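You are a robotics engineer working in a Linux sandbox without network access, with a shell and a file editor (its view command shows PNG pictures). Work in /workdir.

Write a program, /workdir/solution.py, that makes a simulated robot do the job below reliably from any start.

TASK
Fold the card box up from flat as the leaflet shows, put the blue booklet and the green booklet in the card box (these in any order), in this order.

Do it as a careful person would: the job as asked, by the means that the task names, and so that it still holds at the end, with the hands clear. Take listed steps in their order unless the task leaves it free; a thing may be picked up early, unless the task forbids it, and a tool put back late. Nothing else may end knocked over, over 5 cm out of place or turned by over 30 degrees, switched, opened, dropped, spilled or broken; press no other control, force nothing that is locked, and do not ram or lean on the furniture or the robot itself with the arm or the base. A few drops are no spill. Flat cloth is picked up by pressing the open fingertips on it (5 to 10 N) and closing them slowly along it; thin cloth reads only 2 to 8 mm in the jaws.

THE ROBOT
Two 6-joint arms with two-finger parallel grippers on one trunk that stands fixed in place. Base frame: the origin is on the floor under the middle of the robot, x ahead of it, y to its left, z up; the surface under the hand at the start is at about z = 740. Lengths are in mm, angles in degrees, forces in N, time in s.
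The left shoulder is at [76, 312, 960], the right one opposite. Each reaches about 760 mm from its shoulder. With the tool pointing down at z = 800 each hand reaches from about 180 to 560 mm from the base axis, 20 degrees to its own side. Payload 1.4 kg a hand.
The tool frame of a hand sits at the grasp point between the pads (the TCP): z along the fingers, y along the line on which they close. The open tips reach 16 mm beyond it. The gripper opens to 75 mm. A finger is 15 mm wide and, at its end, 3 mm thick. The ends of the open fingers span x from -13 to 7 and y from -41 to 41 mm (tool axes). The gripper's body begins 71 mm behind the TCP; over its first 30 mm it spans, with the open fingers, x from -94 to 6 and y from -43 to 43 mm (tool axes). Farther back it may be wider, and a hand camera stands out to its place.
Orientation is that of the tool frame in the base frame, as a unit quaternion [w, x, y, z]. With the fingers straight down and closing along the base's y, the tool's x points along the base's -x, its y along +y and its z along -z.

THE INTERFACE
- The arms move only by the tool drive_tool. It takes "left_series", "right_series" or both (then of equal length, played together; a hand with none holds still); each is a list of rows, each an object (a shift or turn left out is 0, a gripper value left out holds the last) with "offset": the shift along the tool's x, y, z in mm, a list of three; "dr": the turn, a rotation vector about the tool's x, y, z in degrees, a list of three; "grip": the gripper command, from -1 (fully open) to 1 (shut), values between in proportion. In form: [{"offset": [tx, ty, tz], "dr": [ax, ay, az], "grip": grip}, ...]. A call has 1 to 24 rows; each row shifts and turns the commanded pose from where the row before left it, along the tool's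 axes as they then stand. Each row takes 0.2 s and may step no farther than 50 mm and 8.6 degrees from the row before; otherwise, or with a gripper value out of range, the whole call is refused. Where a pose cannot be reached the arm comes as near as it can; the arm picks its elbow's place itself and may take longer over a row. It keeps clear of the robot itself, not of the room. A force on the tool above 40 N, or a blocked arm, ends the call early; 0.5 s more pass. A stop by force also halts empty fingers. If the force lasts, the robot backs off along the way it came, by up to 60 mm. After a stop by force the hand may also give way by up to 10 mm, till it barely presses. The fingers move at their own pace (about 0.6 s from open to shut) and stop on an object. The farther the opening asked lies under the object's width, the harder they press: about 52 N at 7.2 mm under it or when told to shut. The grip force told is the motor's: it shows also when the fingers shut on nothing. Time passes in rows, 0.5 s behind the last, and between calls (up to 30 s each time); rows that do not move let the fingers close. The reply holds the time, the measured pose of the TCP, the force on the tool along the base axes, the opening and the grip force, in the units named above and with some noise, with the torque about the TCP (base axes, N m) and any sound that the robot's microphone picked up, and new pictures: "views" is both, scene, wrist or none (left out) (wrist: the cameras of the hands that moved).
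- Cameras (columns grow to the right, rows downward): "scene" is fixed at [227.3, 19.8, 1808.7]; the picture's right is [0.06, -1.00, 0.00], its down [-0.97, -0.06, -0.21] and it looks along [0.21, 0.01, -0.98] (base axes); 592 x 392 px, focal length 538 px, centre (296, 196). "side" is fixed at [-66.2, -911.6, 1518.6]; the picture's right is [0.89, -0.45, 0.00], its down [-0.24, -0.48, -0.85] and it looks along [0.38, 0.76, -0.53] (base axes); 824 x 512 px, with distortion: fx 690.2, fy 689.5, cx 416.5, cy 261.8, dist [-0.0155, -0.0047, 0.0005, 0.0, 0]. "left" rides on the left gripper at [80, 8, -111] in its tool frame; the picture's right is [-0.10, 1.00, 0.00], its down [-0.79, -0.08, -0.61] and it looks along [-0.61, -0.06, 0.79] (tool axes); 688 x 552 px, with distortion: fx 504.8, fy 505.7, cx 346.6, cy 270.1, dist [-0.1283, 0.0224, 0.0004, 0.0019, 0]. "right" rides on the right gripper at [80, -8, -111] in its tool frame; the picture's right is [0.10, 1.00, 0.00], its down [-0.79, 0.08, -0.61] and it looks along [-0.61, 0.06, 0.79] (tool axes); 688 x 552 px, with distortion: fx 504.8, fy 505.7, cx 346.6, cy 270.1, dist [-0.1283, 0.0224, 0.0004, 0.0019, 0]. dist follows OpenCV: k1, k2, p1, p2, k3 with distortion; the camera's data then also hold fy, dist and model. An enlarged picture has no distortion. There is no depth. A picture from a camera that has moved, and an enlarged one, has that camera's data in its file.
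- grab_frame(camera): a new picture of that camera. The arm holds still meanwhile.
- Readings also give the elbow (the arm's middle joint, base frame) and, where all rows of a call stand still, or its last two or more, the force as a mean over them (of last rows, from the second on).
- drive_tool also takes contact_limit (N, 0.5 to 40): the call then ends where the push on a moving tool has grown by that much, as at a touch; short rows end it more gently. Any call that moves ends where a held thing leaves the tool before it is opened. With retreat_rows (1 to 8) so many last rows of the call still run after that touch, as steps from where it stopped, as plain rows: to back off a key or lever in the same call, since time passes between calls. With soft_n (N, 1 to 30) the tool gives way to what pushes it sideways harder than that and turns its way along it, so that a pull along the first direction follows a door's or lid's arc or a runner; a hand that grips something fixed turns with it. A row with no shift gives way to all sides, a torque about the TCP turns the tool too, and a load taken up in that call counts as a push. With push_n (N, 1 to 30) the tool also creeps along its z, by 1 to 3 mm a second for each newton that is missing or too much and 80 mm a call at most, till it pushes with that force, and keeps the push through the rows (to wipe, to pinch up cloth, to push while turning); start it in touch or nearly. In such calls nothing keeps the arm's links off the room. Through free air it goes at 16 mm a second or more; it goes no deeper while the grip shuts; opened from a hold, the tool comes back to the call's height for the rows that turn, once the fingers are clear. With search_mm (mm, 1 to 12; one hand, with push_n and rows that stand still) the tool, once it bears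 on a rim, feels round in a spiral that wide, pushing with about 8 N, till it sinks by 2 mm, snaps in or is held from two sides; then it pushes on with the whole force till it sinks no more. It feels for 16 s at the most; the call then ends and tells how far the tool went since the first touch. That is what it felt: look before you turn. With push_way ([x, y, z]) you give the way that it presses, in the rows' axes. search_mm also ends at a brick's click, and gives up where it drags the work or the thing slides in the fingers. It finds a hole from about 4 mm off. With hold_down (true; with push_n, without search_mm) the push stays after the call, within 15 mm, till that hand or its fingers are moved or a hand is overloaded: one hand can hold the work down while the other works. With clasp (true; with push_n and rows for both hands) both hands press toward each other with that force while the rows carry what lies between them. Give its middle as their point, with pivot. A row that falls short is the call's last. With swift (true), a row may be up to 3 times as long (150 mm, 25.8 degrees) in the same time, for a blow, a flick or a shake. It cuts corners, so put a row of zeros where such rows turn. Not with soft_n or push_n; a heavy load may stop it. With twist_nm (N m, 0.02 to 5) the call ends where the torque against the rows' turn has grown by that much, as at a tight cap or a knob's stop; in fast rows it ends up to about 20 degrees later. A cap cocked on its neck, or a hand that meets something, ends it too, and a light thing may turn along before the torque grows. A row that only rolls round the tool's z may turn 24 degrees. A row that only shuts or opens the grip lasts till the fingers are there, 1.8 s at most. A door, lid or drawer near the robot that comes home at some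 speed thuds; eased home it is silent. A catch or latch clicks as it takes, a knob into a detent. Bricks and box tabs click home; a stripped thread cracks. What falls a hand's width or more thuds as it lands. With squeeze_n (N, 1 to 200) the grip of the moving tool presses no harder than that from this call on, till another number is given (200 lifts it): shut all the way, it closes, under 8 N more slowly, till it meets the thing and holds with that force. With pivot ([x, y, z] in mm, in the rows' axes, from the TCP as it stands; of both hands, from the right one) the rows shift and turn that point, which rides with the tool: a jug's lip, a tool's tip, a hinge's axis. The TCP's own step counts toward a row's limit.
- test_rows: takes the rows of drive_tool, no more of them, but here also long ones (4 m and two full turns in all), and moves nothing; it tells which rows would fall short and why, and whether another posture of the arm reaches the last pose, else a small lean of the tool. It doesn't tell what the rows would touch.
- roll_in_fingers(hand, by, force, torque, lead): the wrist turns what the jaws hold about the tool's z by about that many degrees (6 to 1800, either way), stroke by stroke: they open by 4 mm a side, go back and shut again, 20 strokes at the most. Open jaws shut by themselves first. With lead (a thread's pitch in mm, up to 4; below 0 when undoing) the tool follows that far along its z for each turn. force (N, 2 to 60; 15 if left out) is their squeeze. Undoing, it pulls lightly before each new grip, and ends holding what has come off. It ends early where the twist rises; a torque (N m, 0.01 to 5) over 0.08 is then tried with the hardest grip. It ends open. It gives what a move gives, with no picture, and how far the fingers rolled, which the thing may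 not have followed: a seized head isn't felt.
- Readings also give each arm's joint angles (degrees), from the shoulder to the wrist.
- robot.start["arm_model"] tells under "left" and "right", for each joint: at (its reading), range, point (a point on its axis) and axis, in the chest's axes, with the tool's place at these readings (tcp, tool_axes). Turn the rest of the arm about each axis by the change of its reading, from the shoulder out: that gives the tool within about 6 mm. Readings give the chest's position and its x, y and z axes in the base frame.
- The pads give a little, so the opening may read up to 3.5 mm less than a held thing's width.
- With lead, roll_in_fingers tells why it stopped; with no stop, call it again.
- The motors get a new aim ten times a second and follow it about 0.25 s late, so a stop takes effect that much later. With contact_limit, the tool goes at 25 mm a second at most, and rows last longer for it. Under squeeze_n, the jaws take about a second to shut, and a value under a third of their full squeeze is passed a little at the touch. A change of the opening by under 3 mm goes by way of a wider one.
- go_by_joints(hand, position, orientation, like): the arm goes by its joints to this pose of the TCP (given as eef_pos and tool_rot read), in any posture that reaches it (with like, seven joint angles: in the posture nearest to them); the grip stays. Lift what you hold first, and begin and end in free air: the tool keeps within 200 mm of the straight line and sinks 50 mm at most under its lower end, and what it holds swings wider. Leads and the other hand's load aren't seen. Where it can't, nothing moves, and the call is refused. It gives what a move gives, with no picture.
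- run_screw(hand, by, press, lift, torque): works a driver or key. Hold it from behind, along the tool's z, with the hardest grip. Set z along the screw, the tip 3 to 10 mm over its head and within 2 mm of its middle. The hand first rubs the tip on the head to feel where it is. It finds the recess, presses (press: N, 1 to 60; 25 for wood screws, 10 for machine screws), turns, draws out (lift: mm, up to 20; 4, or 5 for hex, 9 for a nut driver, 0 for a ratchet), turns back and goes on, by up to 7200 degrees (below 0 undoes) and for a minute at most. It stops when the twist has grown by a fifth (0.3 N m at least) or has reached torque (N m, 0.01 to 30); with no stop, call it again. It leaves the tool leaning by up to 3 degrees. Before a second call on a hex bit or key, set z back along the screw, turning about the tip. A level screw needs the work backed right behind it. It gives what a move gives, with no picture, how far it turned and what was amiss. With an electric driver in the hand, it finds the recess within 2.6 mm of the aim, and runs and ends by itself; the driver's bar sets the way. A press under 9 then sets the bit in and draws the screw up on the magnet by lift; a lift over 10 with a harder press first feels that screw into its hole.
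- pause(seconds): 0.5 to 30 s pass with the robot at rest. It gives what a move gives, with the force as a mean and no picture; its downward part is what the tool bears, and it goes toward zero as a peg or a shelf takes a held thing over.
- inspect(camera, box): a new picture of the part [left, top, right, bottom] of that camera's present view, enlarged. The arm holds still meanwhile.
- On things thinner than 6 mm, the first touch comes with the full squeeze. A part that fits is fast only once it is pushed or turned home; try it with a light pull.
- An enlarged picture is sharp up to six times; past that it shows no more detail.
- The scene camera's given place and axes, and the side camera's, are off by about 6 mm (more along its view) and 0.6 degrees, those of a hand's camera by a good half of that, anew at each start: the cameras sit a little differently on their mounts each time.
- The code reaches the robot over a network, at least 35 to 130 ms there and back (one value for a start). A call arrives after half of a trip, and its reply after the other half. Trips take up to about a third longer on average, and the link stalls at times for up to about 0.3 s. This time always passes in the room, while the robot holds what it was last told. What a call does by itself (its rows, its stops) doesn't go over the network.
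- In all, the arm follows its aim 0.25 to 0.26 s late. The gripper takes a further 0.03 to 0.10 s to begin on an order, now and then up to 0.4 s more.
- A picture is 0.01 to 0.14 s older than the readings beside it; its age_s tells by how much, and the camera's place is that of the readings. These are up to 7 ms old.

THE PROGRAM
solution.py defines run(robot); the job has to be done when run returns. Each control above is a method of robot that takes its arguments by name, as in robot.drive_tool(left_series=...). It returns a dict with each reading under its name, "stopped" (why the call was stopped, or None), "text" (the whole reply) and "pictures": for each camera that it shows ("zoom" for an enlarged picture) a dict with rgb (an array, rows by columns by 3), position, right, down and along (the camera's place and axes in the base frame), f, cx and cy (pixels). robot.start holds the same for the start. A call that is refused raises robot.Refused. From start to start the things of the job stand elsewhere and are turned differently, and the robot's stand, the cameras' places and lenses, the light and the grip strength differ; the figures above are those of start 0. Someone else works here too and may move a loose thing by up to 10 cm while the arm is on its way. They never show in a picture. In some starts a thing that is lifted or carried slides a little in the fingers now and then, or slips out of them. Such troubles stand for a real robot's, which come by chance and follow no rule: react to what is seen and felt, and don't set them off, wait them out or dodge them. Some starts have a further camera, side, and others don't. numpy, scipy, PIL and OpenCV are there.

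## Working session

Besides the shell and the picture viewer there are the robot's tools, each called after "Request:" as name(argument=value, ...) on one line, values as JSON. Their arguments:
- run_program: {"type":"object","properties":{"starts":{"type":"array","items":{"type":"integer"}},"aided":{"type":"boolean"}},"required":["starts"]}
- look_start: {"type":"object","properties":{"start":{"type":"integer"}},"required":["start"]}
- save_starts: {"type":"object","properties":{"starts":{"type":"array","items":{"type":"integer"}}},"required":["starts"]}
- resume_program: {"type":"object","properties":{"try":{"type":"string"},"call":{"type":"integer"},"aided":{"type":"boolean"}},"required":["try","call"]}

Start 0 reads:
time_s: 0.0
left_eef_pos: [251.0, 477.1, 1016.8]
left_tool_rot: [0.0, -0.003, 1.0, 0.006]
left_contact_force: [-0.6, -0.3, -0.5]
left_moment: [0.05, 0.02, -0.01]
left_opening: 75.0
left_finger_force: 0.0
left_joint angles: [-36.8, 4.9, 0.0, 91.1, 83.6, 90.6, -36.4]
left_elbow: [91.0, 328.0, 1223.1]
right_eef_pos: [310.9, -120.7, 964.5]
right_tool_rot: [0.0, -0.002, 1.0, -0.003]
right_contact_force: [-0.3, -0.4, 0.1]
right_moment: [-0.02, 0.01, 0.02]
right_opening: 75.3
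right_finger_force: 0.1
right_joint angles: [31.4, 16.2, 0.0, 89.5, 74.4, 90.2, 31.2]
right_elbow: [139.3, -252.6, 1211.7]
chest position: [0.0, 0.1, 960.0]
chest axes: [[1.0, -0.0002, 0.0], [0.0002, 1.0, 0.0], [0.0, 0.0, 1.0]]
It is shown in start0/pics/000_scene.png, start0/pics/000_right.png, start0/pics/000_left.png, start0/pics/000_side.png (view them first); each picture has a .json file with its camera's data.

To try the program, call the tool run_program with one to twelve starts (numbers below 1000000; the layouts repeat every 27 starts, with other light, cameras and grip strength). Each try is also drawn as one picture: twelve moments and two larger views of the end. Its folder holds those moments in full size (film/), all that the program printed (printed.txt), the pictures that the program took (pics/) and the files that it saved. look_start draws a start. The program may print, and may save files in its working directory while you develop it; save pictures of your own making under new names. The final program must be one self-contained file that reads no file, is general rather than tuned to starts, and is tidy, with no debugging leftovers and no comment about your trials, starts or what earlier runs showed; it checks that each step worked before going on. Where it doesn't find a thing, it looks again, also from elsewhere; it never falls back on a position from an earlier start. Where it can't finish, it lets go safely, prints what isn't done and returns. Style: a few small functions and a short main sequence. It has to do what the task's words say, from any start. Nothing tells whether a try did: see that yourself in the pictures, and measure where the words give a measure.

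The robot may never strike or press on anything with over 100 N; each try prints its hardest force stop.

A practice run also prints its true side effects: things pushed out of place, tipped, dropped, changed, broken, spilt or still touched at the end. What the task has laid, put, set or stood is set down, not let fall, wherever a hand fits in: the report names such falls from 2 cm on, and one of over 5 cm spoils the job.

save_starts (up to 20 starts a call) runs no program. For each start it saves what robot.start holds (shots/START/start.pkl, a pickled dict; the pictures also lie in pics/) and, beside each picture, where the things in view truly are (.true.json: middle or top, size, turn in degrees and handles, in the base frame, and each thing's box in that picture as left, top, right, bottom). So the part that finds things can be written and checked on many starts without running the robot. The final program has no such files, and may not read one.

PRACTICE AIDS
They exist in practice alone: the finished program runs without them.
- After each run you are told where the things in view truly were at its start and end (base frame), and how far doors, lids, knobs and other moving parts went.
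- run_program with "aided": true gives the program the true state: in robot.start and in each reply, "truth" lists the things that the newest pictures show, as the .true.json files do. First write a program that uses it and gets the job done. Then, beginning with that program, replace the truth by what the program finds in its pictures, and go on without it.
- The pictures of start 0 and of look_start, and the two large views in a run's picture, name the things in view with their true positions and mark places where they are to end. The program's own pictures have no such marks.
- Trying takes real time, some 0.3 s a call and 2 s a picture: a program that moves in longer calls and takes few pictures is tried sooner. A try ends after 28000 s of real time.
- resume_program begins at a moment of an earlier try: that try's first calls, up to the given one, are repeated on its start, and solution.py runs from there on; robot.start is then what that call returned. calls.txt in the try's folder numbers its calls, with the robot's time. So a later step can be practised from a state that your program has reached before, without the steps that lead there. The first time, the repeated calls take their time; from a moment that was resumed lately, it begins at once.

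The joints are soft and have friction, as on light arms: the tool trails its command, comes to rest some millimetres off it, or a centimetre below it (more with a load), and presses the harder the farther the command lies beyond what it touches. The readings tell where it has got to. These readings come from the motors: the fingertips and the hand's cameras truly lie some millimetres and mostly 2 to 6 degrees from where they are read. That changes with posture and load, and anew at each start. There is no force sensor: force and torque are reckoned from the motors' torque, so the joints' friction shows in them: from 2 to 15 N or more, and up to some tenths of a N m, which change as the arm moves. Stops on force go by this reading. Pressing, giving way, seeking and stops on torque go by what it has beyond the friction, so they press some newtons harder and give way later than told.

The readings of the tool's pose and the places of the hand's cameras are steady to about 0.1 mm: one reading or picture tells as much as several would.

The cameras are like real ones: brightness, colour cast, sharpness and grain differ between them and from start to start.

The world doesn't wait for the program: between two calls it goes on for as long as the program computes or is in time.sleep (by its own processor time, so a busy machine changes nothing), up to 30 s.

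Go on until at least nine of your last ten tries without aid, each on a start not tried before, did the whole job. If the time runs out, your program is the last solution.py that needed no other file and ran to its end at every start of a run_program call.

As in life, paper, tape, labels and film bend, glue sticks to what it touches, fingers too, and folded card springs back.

```bash
cd /workdir; ls -laR . | head -60; cat start0/pics/*.json; nproc; free -g; python3 -V; pip list 2>/dev/null
```

```text
.:
total 16
drwxr-xr-x  4 agent agent 4096 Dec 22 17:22 .
drwxr-xr-x 22 root  root  4096 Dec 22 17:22 ..
drwxr-xr-x  2 agent agent 4096 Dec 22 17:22 pics
drwxr-xr-x  3 agent agent 4096 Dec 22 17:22 start0

./pics:
total 8
drwxr-xr-x 2 agent agent 4096 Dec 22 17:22 .
drwxr-xr-x 4 agent agent 4096 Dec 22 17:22 ..

./start0:
total 12
drwxr-xr-x 3 agent agent 4096 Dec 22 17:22 .
drwxr-xr-x 4 agent agent 4096 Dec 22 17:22 ..
drwxr-xr-x 2 agent agent 4096 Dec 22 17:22 pics

./start0/pics:
total 1800
drwxr-xr-x 2 agent agent   4096 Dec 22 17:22 .
drwxr-xr-x 3 agent agent   4096 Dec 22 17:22 ..
-rw-r--r-- 1 agent agent    275 Jan  1  1970 000_left.json
-rw-r--r-- 1 agent agent 418164 Jan  1  1970 000_left.png
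-rw-r--r-- 1 agent agent    276 Jan  1  1970 000_right.json
-rw-r--r-- 1 agent agent 468398 Jan  1  1970 000_right.png
-rw-r--r-- 1 agent agent    194 Jan  1  1970 000_scene.json
-rw-r--r-- 1 agent agent 359840 Jan  1  1970 000_scene.png
-rw-r--r-- 1 agent agent    272 Jan  1  1970 000_side.json
-rw-r--r-- 1 agent agent 562942 Jan  1  1970 000_side.png
{"position": [169.4, 482.6, 1128.1], "right": [0.0919, 0.9957, 0.0135], "down": [0.7877, -0.0811, 0.6107], "along": [0.6092, -0.0455, -0.7916], "f": 504.8, "cx": 346.6, "cy": 270.1, "fy": 505.7, "dist": [-0.1283, 0.0224, 0.0004, 0.0019, 0], "model": "radial", "age_s": 0.038}{"position": [229.7, -128.4, 1074.4], "right": [-0.1005, 0.9949, -0.0034], "down": [0.7877, 0.0817, 0.6106], "along": [0.6078, 0.0588, -0.7919], "f": 504.8, "cx": 346.6, "cy": 270.1, "fy": 505.7, "dist": [-0.1283, 0.0224, 0.0004, 0.0019, 0], "model": "radial", "age_s": 0.024}{"position": [227.3, 19.8, 1808.7], "right": [0.0635, -0.998, 0.0], "down": [-0.9747, -0.0621, -0.2149], "along": [0.2145, 0.0137, -0.9766], "f": 538.5, "cx": 296.0, "cy": 196.0, "age_s": 0.028}{"position": [-66.2, -911.6, 1518.6], "right": [0.8941, -0.4479, 0.0], "down": [-0.2394, -0.478, -0.8451], "along": [0.3785, 0.7556, -0.5346], "f": 690.2, "cx": 416.5, "cy": 261.8, "fy": 689.5, "dist": [-0.0155, -0.0047, 0.0005, 0.0, 0], "model": "radial", "age_s": 0.037}2
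               total        used        free      shared  buff/cache   available
Mem:               3           0           3           0           0           3
Swap:              0           0           0
Python 3.13.15
```

View /workdir/start0/pics/000_scene.png

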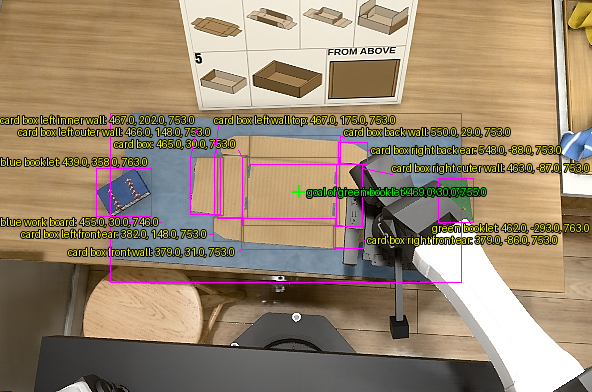

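View /workdir/start0/pics/000_right.png

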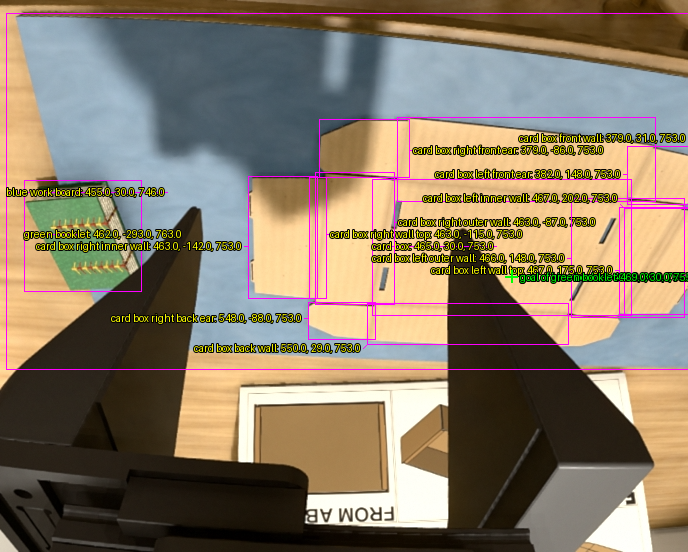

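View /workdir/start0/pics/000_left.png

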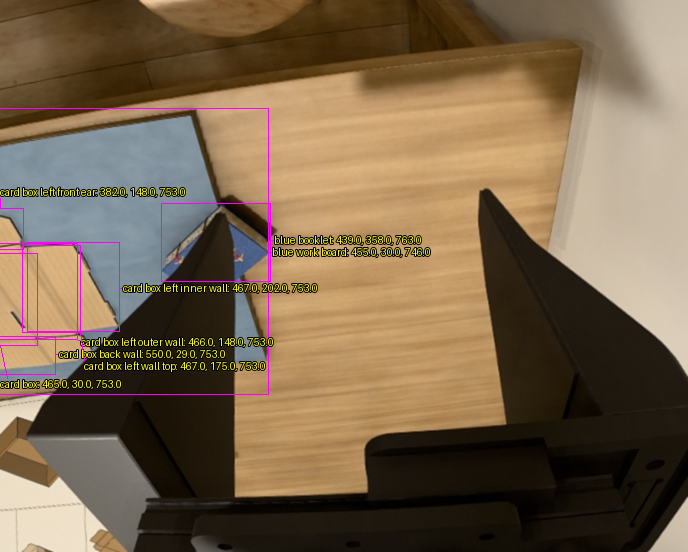

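View /workdir/start0/pics/000_side.png

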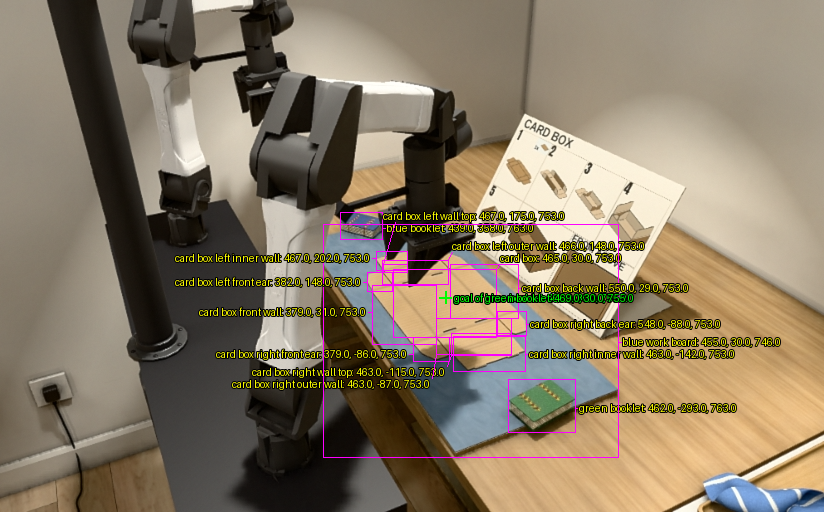

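Request:
save_starts(starts=[0,1,2,3,4,5,6,7,8,9,10,11,12,13,14,15,16,17,18,19])

```text
shots/0: start.pkl, pics/000_scene.true.json, pics/000_right.true.json, pics/000_left.true.json, pics/000_side.true.json
shots/1: start.pkl, pics/000_scene.true.json, pics/000_right.true.json, pics/000_left.true.json, pics/000_side.true.json
shots/2: start.pkl, pics/000_scene.true.json, pics/000_right.true.json, pics/000_left.true.json, pics/000_side.true.json
shots/3: start.pkl, pics/000_scene.true.json, pics/000_right.true.json, pics/000_left.true.json, pics/000_side.true.json
shots/4: start.pkl, pics/000_scene.true.json, pics/000_right.true.json, pics/000_left.true.json, pics/000_side.true.json
shots/5: start.pkl, pics/000_scene.true.json, pics/000_right.true.json, pics/000_left.true.json, pics/000_side.true.json
shots/6: start.pkl, pics/000_scene.true.json, pics/000_right.true.json, pics/000_left.true.json, pics/000_side.true.json
shots/7: start.pkl, pics/000_scene.true.json, pics/000_right.true.json, pics/000_left.true.json, pics/000_side.true.json
shots/8: start.pkl, pics/000_scene.true.json, pics/000_right.true.json, pics/000_left.true.json, pics/000_side.true.json
shots/9: start.pkl, pics/000_scene.true.json, pics/000_right.true.json, pics/000_left.true.json, pics/000_side.true.json
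shots/10: start.pkl, pics/000_scene.true.json, pics/000_right.true.json, pics/000_left.true.json, pics/000_side.true.json
shots/11: start.pkl, pics/000_scene.true.json, pics/000_right.true.json, pics/000_left.true.json, pics/000_side.true.json
shots/12: start.pkl, pics/000_scene.true.json, pics/000_right.true.json, pics/000_left.true.json, pics/000_side.true.json
shots/13: start.pkl, pics/000_scene.true.json, pics/000_right.true.json, pics/000_left.true.json, pics/000_side.true.json
shots/14: start.pkl, pics/000_scene.true.json, pics/000_right.true.json, pics/000_left.true.json, pics/000_side.true.json
shots/15: start.pkl, pics/000_scene.true.json, pics/000_right.true.json, pics/000_left.true.json, pics/000_side.true.json
shots/16: start.pkl, pics/000_scene.true.json, pics/000_right.true.json, pics/000_left.true.json, pics/000_side.true.json
shots/17: start.pkl, pics/000_scene.true.json, pics/000_right.true.json, pics/000_left.true.json, pics/000_side.true.json
shots/18: start.pkl, pics/000_scene.true.json, pics/000_right.true.json, pics/000_left.true.json, pics/000_side.true.json
shots/19: start.pkl, pics/000_scene.true.json, pics/000_right.true.json, pics/000_left.true.json, pics/000_side.true.json
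```

Request:
save_starts(starts=[20,21,22,23,24,25,26,27,28,29,30,31,32,33,34,35,36,37,38,39])

```text
shots/20: start.pkl, pics/000_scene.true.json, pics/000_right.true.json, pics/000_left.true.json, pics/000_side.true.json
shots/21: start.pkl, pics/000_scene.true.json, pics/000_right.true.json, pics/000_left.true.json, pics/000_side.true.json
shots/22: start.pkl, pics/000_scene.true.json, pics/000_right.true.json, pics/000_left.true.json, pics/000_side.true.json
shots/23: start.pkl, pics/000_scene.true.json, pics/000_right.true.json, pics/000_left.true.json, pics/000_side.true.json
shots/24: start.pkl, pics/000_scene.true.json, pics/000_right.true.json, pics/000_left.true.json, pics/000_side.true.json
shots/25: start.pkl, pics/000_scene.true.json, pics/000_right.true.json, pics/000_left.true.json, pics/000_side.true.json
shots/26: start.pkl, pics/000_scene.true.json, pics/000_right.true.json, pics/000_left.true.json, pics/000_side.true.json
shots/27: start.pkl, pics/000_scene.true.json, pics/000_right.true.json, pics/000_left.true.json, pics/000_side.true.json
shots/28: start.pkl, pics/000_scene.true.json, pics/000_right.true.json, pics/000_left.true.json, pics/000_side.true.json
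shots/29: start.pkl, pics/000_scene.true.json, pics/000_right.true.json, pics/000_left.true.json, pics/000_side.true.json
shots/30: start.pkl, pics/000_scene.true.json, pics/000_right.true.json, pics/000_left.true.json, pics/000_side.true.json
shots/31: start.pkl, pics/000_scene.true.json, pics/000_right.true.json, pics/000_left.true.json, pics/000_side.true.json
shots/32: start.pkl, pics/000_scene.true.json, pics/000_right.true.json, pics/000_left.true.json, pics/000_side.true.json
shots/33: start.pkl, pics/000_scene.true.json, pics/000_right.true.json, pics/000_left.true.json, pics/000_side.true.json
shots/34: start.pkl, pics/000_scene.true.json, pics/000_right.true.json, pics/000_left.true.json, pics/000_side.true.json
shots/35: start.pkl, pics/000_scene.true.json, pics/000_right.true.json, pics/000_left.true.json, pics/000_side.true.json
shots/36: start.pkl, pics/000_scene.true.json, pics/000_right.true.json, pics/000_left.true.json, pics/000_side.true.json
shots/37: start.pkl, pics/000_scene.true.json, pics/000_right.true.json, pics/000_left.true.json, pics/000_side.true.json
shots/38: start.pkl, pics/000_scene.true.json, pics/000_right.true.json, pics/000_left.true.json, pics/000_side.true.json
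shots/39: start.pkl, pics/000_scene.true.json, pics/000_right.true.json, pics/000_left.true.json, pics/000_side.true.json
```

```bash
cd /workdir; ls -la shots/0 shots/0/pics; cat shots/0/pics/000_scene.true.json; python3 -c "
import pickle,pprint
s=pickle.load(open('shots/0/start.pkl','rb'))
for k,v in s.items():
    if k=='pictures':
        for c,p in v.items(): print(c,{a:(b.shape if a=='rgb' else b) for a,b in p.items()})
    else: print(k); pprint.pprint(v)
"
```

```text
shots/0:
total 4160
drwxr-xr-x  3 agent agent    4096 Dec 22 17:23 .
drwxr-xr-x 42 agent agent    4096 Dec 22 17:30 ..
drwxr-xr-x  2 agent agent    4096 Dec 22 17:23 pics
-rw-r--r--  1 agent agent 4245884 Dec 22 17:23 start.pkl

shots/0/pics:
total 1804
drwxr-xr-x 2 agent agent   4096 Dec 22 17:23 .
drwxr-xr-x 3 agent agent   4096 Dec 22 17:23 ..
-rw-r--r-- 1 agent agent    275 Jan  1  1970 000_left.json
-rw-r--r-- 1 agent agent 428248 Jan  1  1970 000_left.png
-rw-r--r-- 1 agent agent   3131 Jan  1  1970 000_left.true.json
-rw-r--r-- 1 agent agent    276 Jan  1  1970 000_right.json
-rw-r--r-- 1 agent agent 466067 Jan  1  1970 000_right.png
-rw-r--r-- 1 agent agent   3308 Jan  1  1970 000_right.true.json
-rw-r--r-- 1 agent agent    194 Jan  1  1970 000_scene.json
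-rw-r--r-- 1 agent agent 344697 Jan  1  1970 000_scene.png
-rw-r--r-- 1 agent agent   3282 Jan  1  1970 000_scene.true.json
-rw-r--r-- 1 agent agent    272 Jan  1  1970 000_side.json
-rw-r--r-- 1 agent agent 559849 Jan  1  1970 000_side.png
-rw-r--r-- 1 agent agent   3341 Jan  1  1970 000_side.true.json
{"time_s": 0.0, "things": [{"name": "card box", "centre": [465.0, 30.0, 753.0], "size": [186.0, 123.0, 3.0], "yaw": -91.0, "tilt": 0, "foot_top_z": [752.0, 755.0], "box": [242, 157, 339, 225]}, {"name": "blue booklet", "centre": [439.0, 358.0, 763.0], "size": [56.0, 86.0, 22.0], "yaw": 36.0, "tilt": 0, "foot_top_z": [752.0, 774.0], "box": [96, 168, 151, 216]}, {"name": "card box inside", "top": [469.0, 30.0, 755.0], "size": [142.0, 96.0], "yaw": -91.0}, {"name": "green booklet", "centre": [462.0, -293.0, 763.0], "size": [56.0, 86.0, 22.0], "yaw": -82.0, "tilt": 0, "foot_top_z": [752.0, 774.0], "box": [438, 178, 473, 222]}, {"name": "card box right front ear", "centre": [379.0, -86.0, 753.0], "handles": [[383.0, -108.0, 753.0]], "moves": "turns", "axis": [-1.0, 0.01, 0.0], "pivot": [377.0, -59.0, 753.0], "now": 0.0, "shut_open": [90.0, 0.0], "box": [333, 226, 363, 248]}, {"name": "card box right wall top", "centre": [463.0, -115.0, 753.0], "moves": "turns", "axis": [-1.0, 0.01, 0.0], "pivot": [463.0, -111.0, 753.0], "now": 0.0, "shut_open": [90.0, 0.0]}, {"name": "card box right inner wall", "centre": [463.0, -142.0, 753.0], "handles": [[463.0, -157.0, 753.0]], "moves": "turns", "axis": [-1.0, 0.01, 0.0], "pivot": [463.0, -118.0, 753.0], "now": 0.0, "shut_open": [90.0, 0.0]}, {"name": "card box right outer wall", "centre": [463.0, -87.0, 753.0], "moves": "turns", "axis": [-1.0, 0.01, 0.0], "pivot": [464.0, -63.0, 753.0], "now": 0.0, "shut_open": [90.0, 0.0], "box": [336, 164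, 362, 226]}, {"name": "card box front wall", "centre": [379.0, 31.0, 753.0], "moves": "turns", "axis": [0.01, 1.0, 0.0], "pivot": [403.0, 31.0, 753.0], "now": 0.0, "shut_open": [90.0, 0.0], "box": [241, 218, 335, 249]}, {"name": "blue work board", "centre": [455.0, 30.0, 746.0], "size": [680.0, 300.0, 12.0], "yaw": -91.0, "tilt": 0, "foot_top_z": [740.0, 752.0], "box": [110, 113, 461, 282]}, {"name": "card box right back ear", "centre": [548.0, -88.0, 753.0], "handles": [[543.0, -110.0, 753.0]], "moves": "turns", "axis": [-1.0, 0.01, 0.0], "pivot": [550.0, -61.0, 753.0], "now": 0.0, "shut_open": [90.0, 0.0], "box": [338, 142, 367, 164]}, {"name": "card box left front ear", "centre": [382.0, 148.0, 753.0], "handles": [[386.0, 171.0, 753.0]], "moves": "turns", "axis": [1.0, -0.01, 0.0], "pivot": [380.0, 121.0, 753.0], "now": 0.0, "shut_open": [90.0, 0.0], "box": [213, 217, 243, 241]}, {"name": "card box back wall", "centre": [550.0, 29.0, 753.0], "moves": "turns", "axis": [-0.01, -1.0, 0.0], "pivot": [526.0, 29.0, 753.0], "now": 0.0, "shut_open": [90.0, 0.0], "box": [249, 135, 340, 164]}, {"name": "card box left outer wall", "centre": [466.0, 148.0, 753.0], "moves": "turns", "axis": [1.0, -0.01, 0.0], "pivot": [466.0, 123.0, 753.0], "now": 0.0, "shut_open": [90.0, 0.0], "box": [217, 155, 247, 218]}, {"name": "card box left wall top", "centre": [467.0, 175.0, 753.0], "moves": "turns", "axis": [1.0, -0.01, 0.0], "pivot": [466.0, 171.0, 753.0], "now": 0.0, "shut_open": [90.0, 0.0], "box": [214, 157, 223, 215]}, {"name": "card box left inner wall", "centre": [467.0, 202.0, 753.0], "handles": [[467.0, 218.0, 753.0]], "moves": "turns", "axis": [1.0, -0.01, 0.0], "pivot": [467.0, 178.0, 753.0], "now": 0.0, "shut_open": [90.0, 0.0], "box": [190, 157, 220, 214]}]}stopped
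None
text
('time_s: 0.0\n'
 'left_eef_pos: [251.0, 477.1, 1016.8]\n'
 'left_tool_rot: [0.0, -0.003, 1.0, 0.006]\n'
 'left_contact_force: [-0.6, -0.3, -0.5]\n'
 'left_moment: [0.05, 0.02, -0.01]\n'
 'left_opening: 75.0\n'
 'left_finger_force: 0.0\n'
 'left_joint angles: [-36.8, 4.9, 0.0, 91.1, 83.6, 90.6, -36.4]\n'
 'left_elbow: [91.0, 328.0, 1223.1]\n'
 'right_eef_pos: [310.9, -120.7, 964.5]\n'
 'right_tool_rot: [0.0, -0.002, 1.0, -0.003]\n'
 'right_contact_force: [-0.3, -0.4, 0.1]\n'
 'right_moment: [-0.02, 0.01, 0.02]\n'
 'right_opening: 75.3\n'
 'right_finger_force: 0.1\n'
 'right_joint angles: [31.4, 16.2, 0.0, 89.5, 74.4, 90.2, 31.2]\n'
 'right_elbow: [139.3, -252.6, 1211.7]\n'
 'chest position: [0.0, 0.1, 960.0]\n'
 'chest axes: [[1.0, -0.0002, 0.0], [0.0002, 1.0, 0.0], [0.0, 0.0, 1.0]]')
time_s
0.0
left_eef_pos
[251.0, 477.1, 1016.8]
left_tool_rot
[0.0, -0.003, 1.0, 0.006]
left_contact_force
[-0.6, -0.3, -0.5]
left_moment
[0.05, 0.02, -0.01]
left_opening
75.0
left_finger_force
0.0
left_joint angles
[-36.8, 4.9, 0.0, 91.1, 83.6, 90.6, -36.4]
left_elbow
[91.0, 328.0, 1223.1]
right_eef_pos
[310.9, -120.7, 964.5]
right_tool_rot
[0.0, -0.002, 1.0, -0.003]
right_contact_force
[-0.3, -0.4, 0.1]
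right_moment
[-0.02, 0.01, 0.02]
right_opening
75.3
right_finger_force
0.1
right_joint angles
[31.4, 16.2, 0.0, 89.5, 74.4, 90.2, 31.2]
right_elbow
[139.3, -252.6, 1211.7]
chest position
[0.0, 0.1, 960.0]
chest axes
[[1.0, -0.0002, 0.0], [0.0002, 1.0, 0.0], [0.0, 0.0, 1.0]]
scene {'position': array([ 227.3,   19.8, 1808.7]), 'right': array([ 0.0635, -0.998 ,  0.    ]), 'down': array([-0.9747, -0.0621, -0.2149]), 'along': array([ 0.2145,  0.0137, -0.9766]), 'f': 538.5, 'cx': 296.0, 'cy': 196.0, 'age_s': 0.028, 'rgb': (392, 592, 3)}
right {'position': array([ 229.7, -128.4, 1074.4]), 'right': array([-0.1005,  0.9949, -0.0034]), 'down': array([0.7877, 0.0817, 0.6106]), 'along': array([ 0.6078,  0.0588, -0.7919]), 'f': 504.8, 'cx': 346.6, 'cy': 270.1, 'fy': 505.7, 'dist': array([-0.1283,  0.0224,  0.0004,  0.0019,  0.    ]), 'model': 'radial', 'age_s': 0.024, 'rgb': (552, 688, 3)}
left {'position': array([ 169.4,  482.6, 1128.1]), 'right': array([0.0919, 0.9957, 0.0135]), 'down': array([ 0.7877, -0.0811,  0.6107]), 'along': array([ 0.6092, -0.0455, -0.7916]), 'f': 504.8, 'cx': 346.6, 'cy': 270.1, 'fy': 505.7, 'dist': array([-0.1283,  0.0224,  0.0004,  0.0019,  0.    ]), 'model': 'radial', 'age_s': 0.038, 'rgb': (552, 688, 3)}
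side {'position': array([ -66.2, -911.6, 1518.6]), 'right': array([ 0.8941, -0.4479,  0.    ]), 'down': array([-0.2394, -0.478 , -0.8451]), 'along': array([ 0.3785,  0.7556, -0.5346]), 'f': 690.2, 'cx': 416.5, 'cy': 261.8, 'fy': 689.5, 'dist': array([-0.0155, -0.0047,  0.0005,  0.    ,  0.    ]), 'model': 'radial', 'age_s': 0.037, 'rgb': (512, 824, 3)}
arm_model
{'left': {'at': [-36.76, 4.89, 0.0, 91.1, 83.58, 90.56, -36.42],
          'axis': [[0.0, 0.0, -1.0],
                   [-0.5984, 0.8012, 0.0],
                   [0.0, 0.0, 0.0],
                   [-0.5984, 0.8012, 0.0],
                   [-0.5984, 0.8012, 0.0],
                   [0.8012, 0.5984, 0.0075],
                   [-0.0001, -0.0123, 0.9999]],
          'point': [[60.0, 300.0, -40.9],
                    [76.0, 311.9, 0.0],
                    [76.0, 311.9, 0.0],
                    [94.1, 325.4, 263.0],
                    [294.3, 475.0, 297.1],
                    [326.4, 499.0, 223.4],
                    [294.8, 475.8, 187.8]],
          'range': [[-148.0, 173.0],
                    [-88.0, 118.0],
                    [0.0, 0.0],
                    [2.0, 175.0],
                    [-88.0, 88.0],
                    [2.0, 178.0],
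                    [-118.0, 118.0]],
          'slides': [False, False, False, False, False, False, False],
          'tcp': [250.8, 477.1, 56.8],
          'tool_axes': [[-1.0, -0.0059, -0.0002],
                        [-0.0059, 0.9999, 0.0123],
                        [0.0001, 0.0123, -0.9999]]},
 'right': {'at': [31.43, 16.24, 0.0, 89.53, 74.4, 90.2, 31.22],
           'axis': [[0.0, 0.0, 1.0],
                    [-0.5214, 0.8533, 0.0],
                    [0.0, 0.0, 0.0],
                    [-0.5214, 0.8533, 0.0],
                    [-0.5214, 0.8533, 0.0],
                    [-0.8533, -0.5214, 0.0029],
                    [-0.0006, -0.0045, -1.0]],
           'point': [[60.0, -300.0, -40.9],
                     [77.1, -289.6, 0.0],
                     [77.1, -289.6, 0.0],
                     [140.1, -251.0, 253.5],
                     [355.2, -119.6, 244.6],
                     [388.7, -99.1, 170.5],
                     [355.0, -119.9, 135.3]],
           'range': [[-148.0, 173.0],
                     [-88.0, 118.0],
                     [0.0, 0.0],
                     [2.0, 175.0],
                     [-88.0, 88.0],
                     [2.0, 178.0],
                     [-118.0, 118.0]],
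           'slides': [False, False, False, False, False, False, False],
           'tcp': [310.9, -120.6, 4.4],
           'tool_axes': [[-1.0, -0.0037, 0.0007],
                         [-0.0037, 1.0, -0.0045],
                         [-0.0006, -0.0045, -1.0]]}}
```

```bash
cd /workdir; mkdir -p view; cat > sheet.py <<'E'
import sys,cv2,numpy as np
def sheet(files,out,cols=3,scale=1.0,labels=None):
    ims=[]
    for i,f in enumerate(files):
        im=cv2.imread(f) if isinstance(f,str) else f
        if scale!=1: im=cv2.resize(im,None,fx=scale,fy=scale,interpolation=cv2.INTER_AREA if scale<1 else cv2.INTER_CUBIC)
        im=im.copy()
        lab=labels[i] if labels else (f.split('/')[-1] if isinstance(f,str) else str(i))
        cv2.putText(im,str(lab),(4,16),0,0.55,(0,0,0),3);cv2.putText(im,str(lab),(4,16),0,0.55,(0,255,255),1)
        ims.append(im)
    h=max(i.shape[0] for i in ims);w=max(i.shape[1] for i in ims)
    rows=(len(ims)+cols-1)//cols
    S=np.zeros((rows*h,cols*w,3),np.uint8)
    for k,im in enumerate(ims):
        S[k//cols*h:k//cols*h+im.shape[0],k%cols*w:k%cols*w+im.shape[1]]=im
    cv2.imwrite(out,S)
if __name__=='__main__':
    sheet(sys.argv[4:],sys.argv[1],int(sys.argv[2]),float(sys.argv[3]))
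E
python3 -c "
from sheet import *
for k in range(3):
    r=range(9*k,9*k+9)
    sheet([f'shots/{i}/pics/000_scene.png' for i in r],f'view/s{k}.png',3,1,list(r))
import json,pickle
for i in range(40):
    t={x['name']:x for x in json.load(open(f'shots/{i}/pics/000_scene.true.json'))['things']}
    s=pickle.load(open(f'shots/{i}/start.pkl','rb'))
    b=t['card box']; 
    print(i,b['centre'],b['size'],b['yaw'],'|',[ (n[:5],t[n]['centre'],t[n]['size'],t[n]['yaw']) for n in t if 'booklet' in n or 'board' in n], [n for n in t if 'card' not in n and 'booklet' not in n and 'board' not in n], s['chest position'],list(s['pictures']))
"
```

```text
0 [465.0, 30.0, 753.0] [186.0, 123.0, 3.0] -91.0 | [('blue ', [439.0, 358.0, 763.0], [56.0, 86.0, 22.0], 36.0), ('green', [462.0, -293.0, 763.0], [56.0, 86.0, 22.0], -82.0), ('blue ', [455.0, 30.0, 746.0], [680.0, 300.0, 12.0], -91.0)] [] [0.0, 0.1, 960.0] ['scene', 'right', 'left', 'side']
1 [516.0, 90.0, 753.0] [186.0, 123.0, 3.0] -90.0 | [('blue ', [591.0, 368.0, 763.0], [56.0, 86.0, 22.0], -37.0), ('green', [542.0, -211.0, 763.0], [56.0, 86.0, 22.0], 53.0)] [] [-0.0, 0.0, 960.0] ['scene', 'right', 'left', 'side']
2 [416.0, 18.0, 753.0] [186.0, 123.0, 3.0] -90.0 | [('blue ', [472.0, 320.0, 763.0], [56.0, 86.0, 22.0], -59.0), ('green', [397.0, -329.0, 762.0], [56.0, 86.0, 22.0], 54.0), ('blue ', [406.0, 18.0, 746.0], [680.0, 300.0, 12.0], -90.0)] [] [-0.0, -0.1, 960.0] ['scene', 'right', 'left', 'side']
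3 [458.0, 95.0, 753.0] [186.0, 123.0, 3.0] -90.0 | [('blue ', [422.0, 366.0, 763.0], [56.0, 86.0, 22.0], -167.0), ('green', [433.0, -245.0, 763.0], [56.0, 86.0, 22.0], -86.0), ('blue ', [448.0, 95.0, 746.0], [680.0, 300.0, 12.0], -90.0)] [] [0.1, -0.0, 959.9] ['scene', 'right', 'left', 'side']
4 [457.0, 6.0, 753.0] [186.0, 123.0, 3.0] -90.0 | [('blue ', [452.0, 341.0, 763.0], [56.0, 86.0, 22.0], 35.0), ('green', [369.0, -271.0, 763.0], [56.0, 86.0, 22.0], -13.0), ('blue ', [447.0, 6.0, 746.0], [680.0, 300.0, 12.0], -90.0)] [] [-0.1, 0.1, 960.0] ['scene', 'right', 'left', 'side']
5 [512.0, 23.0, 753.0] [186.0, 123.0, 3.0] -90.0 | [('blue ', [590.0, 303.0, 763.0], [56.0, 86.0, 22.0], -4.0), ('green', [467.0, -241.0, 763.0], [56.0, 86.0, 22.0], -26.0), ('blue ', [502.0, 23.0, 746.0], [680.0, 300.0, 12.0], -90.0)] [] [0.0, -0.1, 959.9] ['scene', 'right', 'left', 'side']
6 [406.0, 104.0, 753.0] [186.0, 123.0, 3.0] -90.0 | [('blue ', [382.0, 463.0, 760.0], [56.0, 86.0, 22.0], 69.0), ('green', [434.0, -214.0, 763.0], [56.0, 86.0, 22.0], 42.0), ('blue ', [396.0, 104.0, 746.0], [680.0, 300.0, 12.0], -90.0)] [] [-0.0, 0.1, 960.0] ['scene', 'right', 'left', 'side']
7 [312.0, 24.0, 753.0] [186.0, 123.0, 3.0] -91.0 | [('blue ', [364.0, 361.0, 763.0], [56.0, 86.0, 22.0], -62.0), ('green', [286.0, -313.0, 763.0], [56.0, 86.0, 22.0], 176.0), ('blue ', [302.0, 24.0, 746.0], [680.0, 300.0, 12.0], -91.0)] ['leaflet'] [-0.2, 0.1, 960.2] ['scene', 'right', 'left', 'side']
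8 [416.0, 20.0, 753.0] [186.0, 123.0, 3.0] -89.0 | [('blue ', [438.0, 284.0, 763.0], [56.0, 86.0, 22.0], -76.0), ('green', [320.0, -234.0, 763.0], [56.0, 86.0, 22.0], 131.0), ('blue ', [406.0, 20.0, 746.0], [680.0, 300.0, 12.0], -89.0)] [] [-0.0, 0.1, 960.0] ['scene', 'right', 'left', 'side']
9 [421.0, 20.0, 753.0] [186.0, 123.0, 3.0] -90.0 | [('blue ', [419.0, 356.0, 763.0], [56.0, 86.0, 22.0], 74.0), ('green', [367.0, -311.0, 763.0], [56.0, 86.0, 22.0], 91.0), ('blue ', [411.0, 20.0, 746.0], [680.0, 300.0, 12.0], -90.0)] [] [0.0, -0.1, 959.9] ['scene', 'right', 'left', 'side']
10 [462.0, 23.0, 753.0] [186.0, 123.0, 3.0] -90.0 | [('blue ', [504.0, 341.0, 763.0], [56.0, 86.0, 22.0], -124.0), ('green', [402.0, -260.0, 763.0], [56.0, 86.0, 22.0], 87.0), ('blue ', [452.0, 23.0, 746.0], [680.0, 300.0, 12.0], -90.0)] [] [0.1, -0.1, 960.1] ['scene', 'right', 'left', 'side']
11 [419.0, 9.0, 753.0] [186.0, 123.0, 3.0] -90.0 | [('blue ', [484.0, 273.0, 763.0], [56.0, 86.0, 22.0], 151.0), ('green', [436.0, -246.0, 763.0], [56.0, 86.0, 22.0], -66.0), ('blue ', [409.0, 9.0, 746.0], [680.0, 300.0, 12.0], -90.0)] [] [-0.0, -0.1, 960.1] ['scene', 'right', 'left', 'side']
12 [416.0, 41.0, 753.0] [186.0, 123.0, 3.0] -90.0 | [('blue ', [439.0, 364.0, 763.0], [56.0, 86.0, 22.0], -132.0), ('green', [310.0, -243.0, 763.0], [56.0, 86.0, 22.0], 154.0), ('blue ', [406.0, 41.0, 746.0], [680.0, 300.0, 12.0], -90.0)] [] [-0.1, 0.0, 960.1] ['scene', 'right', 'left', 'side']
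13 [421.0, 71.0, 753.0] [186.0, 123.0, 3.0] -90.0 | [('blue ', [431.0, 440.0, 759.0], [56.0, 86.0, 22.0], -136.0), ('green', [343.0, -250.0, 763.0], [56.0, 86.0, 22.0], -110.0), ('blue ', [411.0, 70.0, 746.0], [680.0, 300.0, 12.0], -90.0)] [] [-0.1, -0.0, 960.0] ['scene', 'right', 'left', 'side']
14 [417.0, 10.0, 753.0] [186.0, 123.0, 3.0] -91.0 | [('blue ', [483.0, 354.0, 762.0], [56.0, 86.0, 22.0], 148.0), ('green', [421.0, -287.0, 763.0], [56.0, 86.0, 22.0], -85.0), ('blue ', [407.0, 10.0, 746.0], [680.0, 300.0, 12.0], -91.0)] [] [-0.1, 0.0, 960.0] ['scene', 'right', 'left', 'side']
15 [467.0, 28.0, 753.0] [186.0, 123.0, 3.0] -91.0 | [('blue ', [495.0, 316.0, 763.0], [56.0, 86.0, 22.0], 145.0), ('green', [373.0, -258.0, 763.0], [56.0, 86.0, 22.0], 65.0), ('blue ', [457.0, 29.0, 746.0], [680.0, 300.0, 12.0], -91.0)] [] [-0.1, -0.1, 960.1] ['scene', 'right', 'left', 'side']
16 [412.0, 23.0, 753.0] [186.0, 123.0, 3.0] -90.0 | [('blue ', [378.0, 390.0, 759.0], [56.0, 86.0, 22.0], -132.0), ('green', [461.0, -337.0, 760.0], [56.0, 86.0, 22.0], 13.0), ('blue ', [402.0, 23.0, 746.0], [680.0, 300.0, 12.0], -90.0)] [] [-0.1, 0.1, 960.1] ['scene', 'right', 'left', 'side']
17 [367.0, 65.0, 753.0] [186.0, 123.0, 3.0] -91.0 | [('blue ', [442.0, 369.0, 763.0], [56.0, 86.0, 22.0], 94.0), ('green', [431.0, -265.0, 763.0], [56.0, 86.0, 22.0], -131.0), ('blue ', [357.0, 65.0, 746.0], [680.0, 300.0, 12.0], -91.0)] [] [-0.1, -0.0, 960.0] ['scene', 'right', 'left', 'side']
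18 [421.0, -13.0, 753.0] [186.0, 123.0, 3.0] -90.0 | [('blue ', [460.0, 257.0, 763.0], [56.0, 86.0, 22.0], -30.0), ('green', [320.0, -280.0, 763.0], [56.0, 86.0, 22.0], 20.0), ('blue ', [411.0, -13.0, 746.0], [680.0, 300.0, 12.0], -90.0)] [] [0.1, 0.1, 960.0] ['scene', 'right', 'left', 'side']
19 [512.0, 23.0, 753.0] [186.0, 123.0, 3.0] -90.0 | [('blue ', [438.0, 331.0, 763.0], [56.0, 86.0, 22.0], -152.0), ('green', [561.0, -334.0, 759.0], [56.0, 86.0, 22.0], -96.0), ('blue ', [502.0, 23.0, 746.0], [680.0, 300.0, 12.0], -90.0)] [] [0.1, -0.1, 960.0] ['scene', 'right', 'left', 'side']
20 [412.0, -15.0, 753.0] [186.0, 123.0, 3.0] -90.0 | [('blue ', [372.0, 312.0, 763.0], [56.0, 86.0, 22.0], 129.0), ('green', [468.0, -320.0, 763.0], [56.0, 86.0, 22.0], 126.0)] ['blue paste cloth'] [0.1, -0.1, 959.9] ['scene', 'right', 'left', 'side']
21 [412.0, 60.0, 753.0] [186.0, 123.0, 3.0] -90.0 | [('blue ', [487.0, 386.0, 763.0], [56.0, 86.0, 22.0], 174.0), ('green', [308.0, -229.0, 763.0], [56.0, 86.0, 22.0], 145.0), ('blue ', [402.0, 60.0, 746.0], [680.0, 300.0, 12.0], -90.0)] [] [0.1, 0.3, 959.9] ['scene', 'right', 'left', 'side']
22 [412.0, 23.0, 753.0] [186.0, 123.0, 3.0] -90.0 | [('blue ', [470.0, 339.0, 763.0], [56.0, 86.0, 22.0], -42.0), ('green', [458.0, -266.0, 763.0], [56.0, 86.0, 22.0], 7.0), ('blue ', [402.0, 23.0, 746.0], [680.0, 300.0, 12.0], -90.0)] [] [0.0, -0.0, 960.0] ['scene', 'right', 'left', 'side']
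23 [418.0, 30.0, 753.0] [186.0, 123.0, 3.0] -90.0 | [('blue ', [427.0, 406.0, 758.0], [56.0, 86.0, 22.0], 125.0), ('green', [494.0, -271.0, 763.0], [56.0, 86.0, 22.0], -39.0), ('blue ', [408.0, 30.0, 746.0], [680.0, 300.0, 12.0], -90.0)] [] [-0.0, 0.1, 960.0] ['scene', 'right', 'left', 'side']
24 [466.0, -28.0, 753.0] [186.0, 123.0, 3.0] -89.0 | [('blue ', [498.0, 263.0, 763.0], [56.0, 86.0, 22.0], -12.0), ('green', [437.0, -338.0, 763.0], [56.0, 86.0, 22.0], 73.0)] [] [0.2, -0.0, 960.0] ['scene', 'right', 'left', 'side']
25 [370.0, -12.0, 753.0] [186.0, 123.0, 3.0] -90.0 | [('blue ', [329.0, 244.0, 763.0], [56.0, 86.0, 22.0], 21.0), ('green', [317.0, -314.0, 763.0], [56.0, 86.0, 22.0], -141.0), ('blue ', [360.0, -12.0, 746.0], [680.0, 300.0, 12.0], -90.0)] [] [0.0, 0.0, 960.0] ['scene', 'right', 'left', 'side']
26 [473.0, 29.0, 753.0] [186.0, 123.0, 3.0] -90.0 | [('blue ', [389.0, 368.0, 763.0], [56.0, 86.0, 22.0], -86.0), ('green', [399.0, -282.0, 763.0], [56.0, 86.0, 22.0], 118.0), ('blue ', [463.0, 29.0, 746.0], [680.0, 300.0, 12.0], -90.0)] [] [0.1, 0.0, 959.9] ['scene', 'right', 'left', 'side']
27 [465.0, 30.0, 753.0] [186.0, 123.0, 3.0] -91.0 | [('blue ', [439.0, 358.0, 763.0], [56.0, 86.0, 22.0], 36.0), ('green', [462.0, -293.0, 763.0], [56.0, 86.0, 22.0], -82.0), ('blue ', [455.0, 30.0, 746.0], [680.0, 300.0, 12.0], -91.0)] [] [-0.0, -0.0, 960.1] ['scene', 'right', 'left', 'side']
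28 [516.0, 90.0, 753.0] [186.0, 123.0, 3.0] -90.0 | [('blue ', [591.0, 368.0, 763.0], [56.0, 86.0, 22.0], -37.0), ('green', [542.0, -211.0, 763.0], [56.0, 86.0, 22.0], 53.0)] [] [-0.2, -0.1, 960.0] ['scene', 'right', 'left', 'side']
29 [416.0, 18.0, 753.0] [186.0, 123.0, 3.0] -90.0 | [('blue ', [472.0, 320.0, 763.0], [56.0, 86.0, 22.0], -59.0), ('green', [397.0, -329.0, 762.0], [56.0, 86.0, 22.0], 54.0), ('blue ', [406.0, 18.0, 746.0], [680.0, 300.0, 12.0], -90.0)] [] [-0.1, -0.1, 959.9] ['scene', 'right', 'left', 'side']
30 [458.0, 95.0, 753.0] [186.0, 123.0, 3.0] -90.0 | [('blue ', [422.0, 366.0, 763.0], [56.0, 86.0, 22.0], -167.0), ('green', [433.0, -245.0, 763.0], [56.0, 86.0, 22.0], -86.0), ('blue ', [448.0, 95.0, 746.0], [680.0, 300.0, 12.0], -90.0)] ['blue paste cloth'] [0.1, -0.2, 959.8] ['scene', 'right', 'left', 'side']
31 [457.0, 6.0, 753.0] [186.0, 123.0, 3.0] -90.0 | [('blue ', [452.0, 341.0, 763.0], [56.0, 86.0, 22.0], 35.0), ('green', [369.0, -271.0, 763.0], [56.0, 86.0, 22.0], -13.0), ('blue ', [447.0, 6.0, 746.0], [680.0, 300.0, 12.0], -90.0)] [] [-0.1, -0.1, 960.1] ['scene', 'right', 'left', 'side']
32 [512.0, 23.0, 753.0] [186.0, 123.0, 3.0] -90.0 | [('blue ', [590.0, 303.0, 763.0], [56.0, 86.0, 22.0], -4.0), ('green', [467.0, -241.0, 763.0], [56.0, 86.0, 22.0], -26.0)] [] [0.2, 0.0, 960.0] ['scene', 'right', 'left', 'side']
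33 [406.0, 104.0, 753.0] [186.0, 123.0, 3.0] -90.0 | [('blue ', [382.0, 463.0, 760.0], [56.0, 86.0, 22.0], 69.0), ('green', [434.0, -214.0, 763.0], [56.0, 86.0, 22.0], 42.0), ('blue ', [396.0, 104.0, 746.0], [680.0, 300.0, 12.0], -90.0)] [] [-0.1, -0.1, 960.2] ['scene', 'right', 'left', 'side']
34 [312.0, 24.0, 753.0] [186.0, 123.0, 3.0] -91.0 | [('blue ', [364.0, 361.0, 763.0], [56.0, 86.0, 22.0], -62.0), ('green', [286.0, -313.0, 763.0], [56.0, 86.0, 22.0], 176.0), ('blue ', [302.0, 24.0, 746.0], [680.0, 300.0, 12.0], -91.0)] ['leaflet'] [-0.1, -0.2, 960.1] ['scene', 'right', 'left', 'side']
35 [416.0, 20.0, 753.0] [186.0, 123.0, 3.0] -89.0 | [('blue ', [438.0, 284.0, 763.0], [56.0, 86.0, 22.0], -76.0), ('green', [320.0, -234.0, 763.0], [56.0, 86.0, 22.0], 131.0), ('blue ', [406.0, 20.0, 746.0], [680.0, 300.0, 12.0], -89.0)] [] [0.0, -0.1, 960.1] ['scene', 'right', 'left', 'side']
36 [421.0, 20.0, 753.0] [186.0, 123.0, 3.0] -90.0 | [('blue ', [419.0, 356.0, 763.0], [56.0, 86.0, 22.0], 74.0), ('green', [367.0, -311.0, 763.0], [56.0, 86.0, 22.0], 91.0), ('blue ', [411.0, 20.0, 746.0], [680.0, 300.0, 12.0], -90.0)] [] [-0.0, 0.1, 960.0] ['scene', 'right', 'left', 'side']
37 [462.0, 23.0, 753.0] [186.0, 123.0, 3.0] -90.0 | [('blue ', [504.0, 341.0, 763.0], [56.0, 86.0, 22.0], -124.0), ('green', [402.0, -260.0, 763.0], [56.0, 86.0, 22.0], 87.0), ('blue ', [452.0, 23.0, 746.0], [680.0, 300.0, 12.0], -90.0)] [] [-0.0, -0.1, 960.2] ['scene', 'right', 'left', 'side']
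38 [419.0, 10.0, 753.0] [186.0, 123.0, 3.0] -90.0 | [('blue ', [484.0, 273.0, 763.0], [56.0, 86.0, 22.0], 151.0), ('green', [436.0, -246.0, 763.0], [56.0, 86.0, 22.0], -66.0)] ['blue paste cloth'] [0.1, -0.1, 960.0] ['scene', 'right', 'left', 'side']
39 [416.0, 41.0, 753.0] [186.0, 123.0, 3.0] -90.0 | [('blue ', [439.0, 364.0, 763.0], [56.0, 86.0, 22.0], -132.0), ('green', [310.0, -243.0, 763.0], [56.0, 86.0, 22.0], 154.0), ('blue ', [406.0, 41.0, 746.0], [680.0, 300.0, 12.0], -90.0)] [] [-0.1, 0.1, 959.9] ['scene', 'right', 'left', 'side']
```

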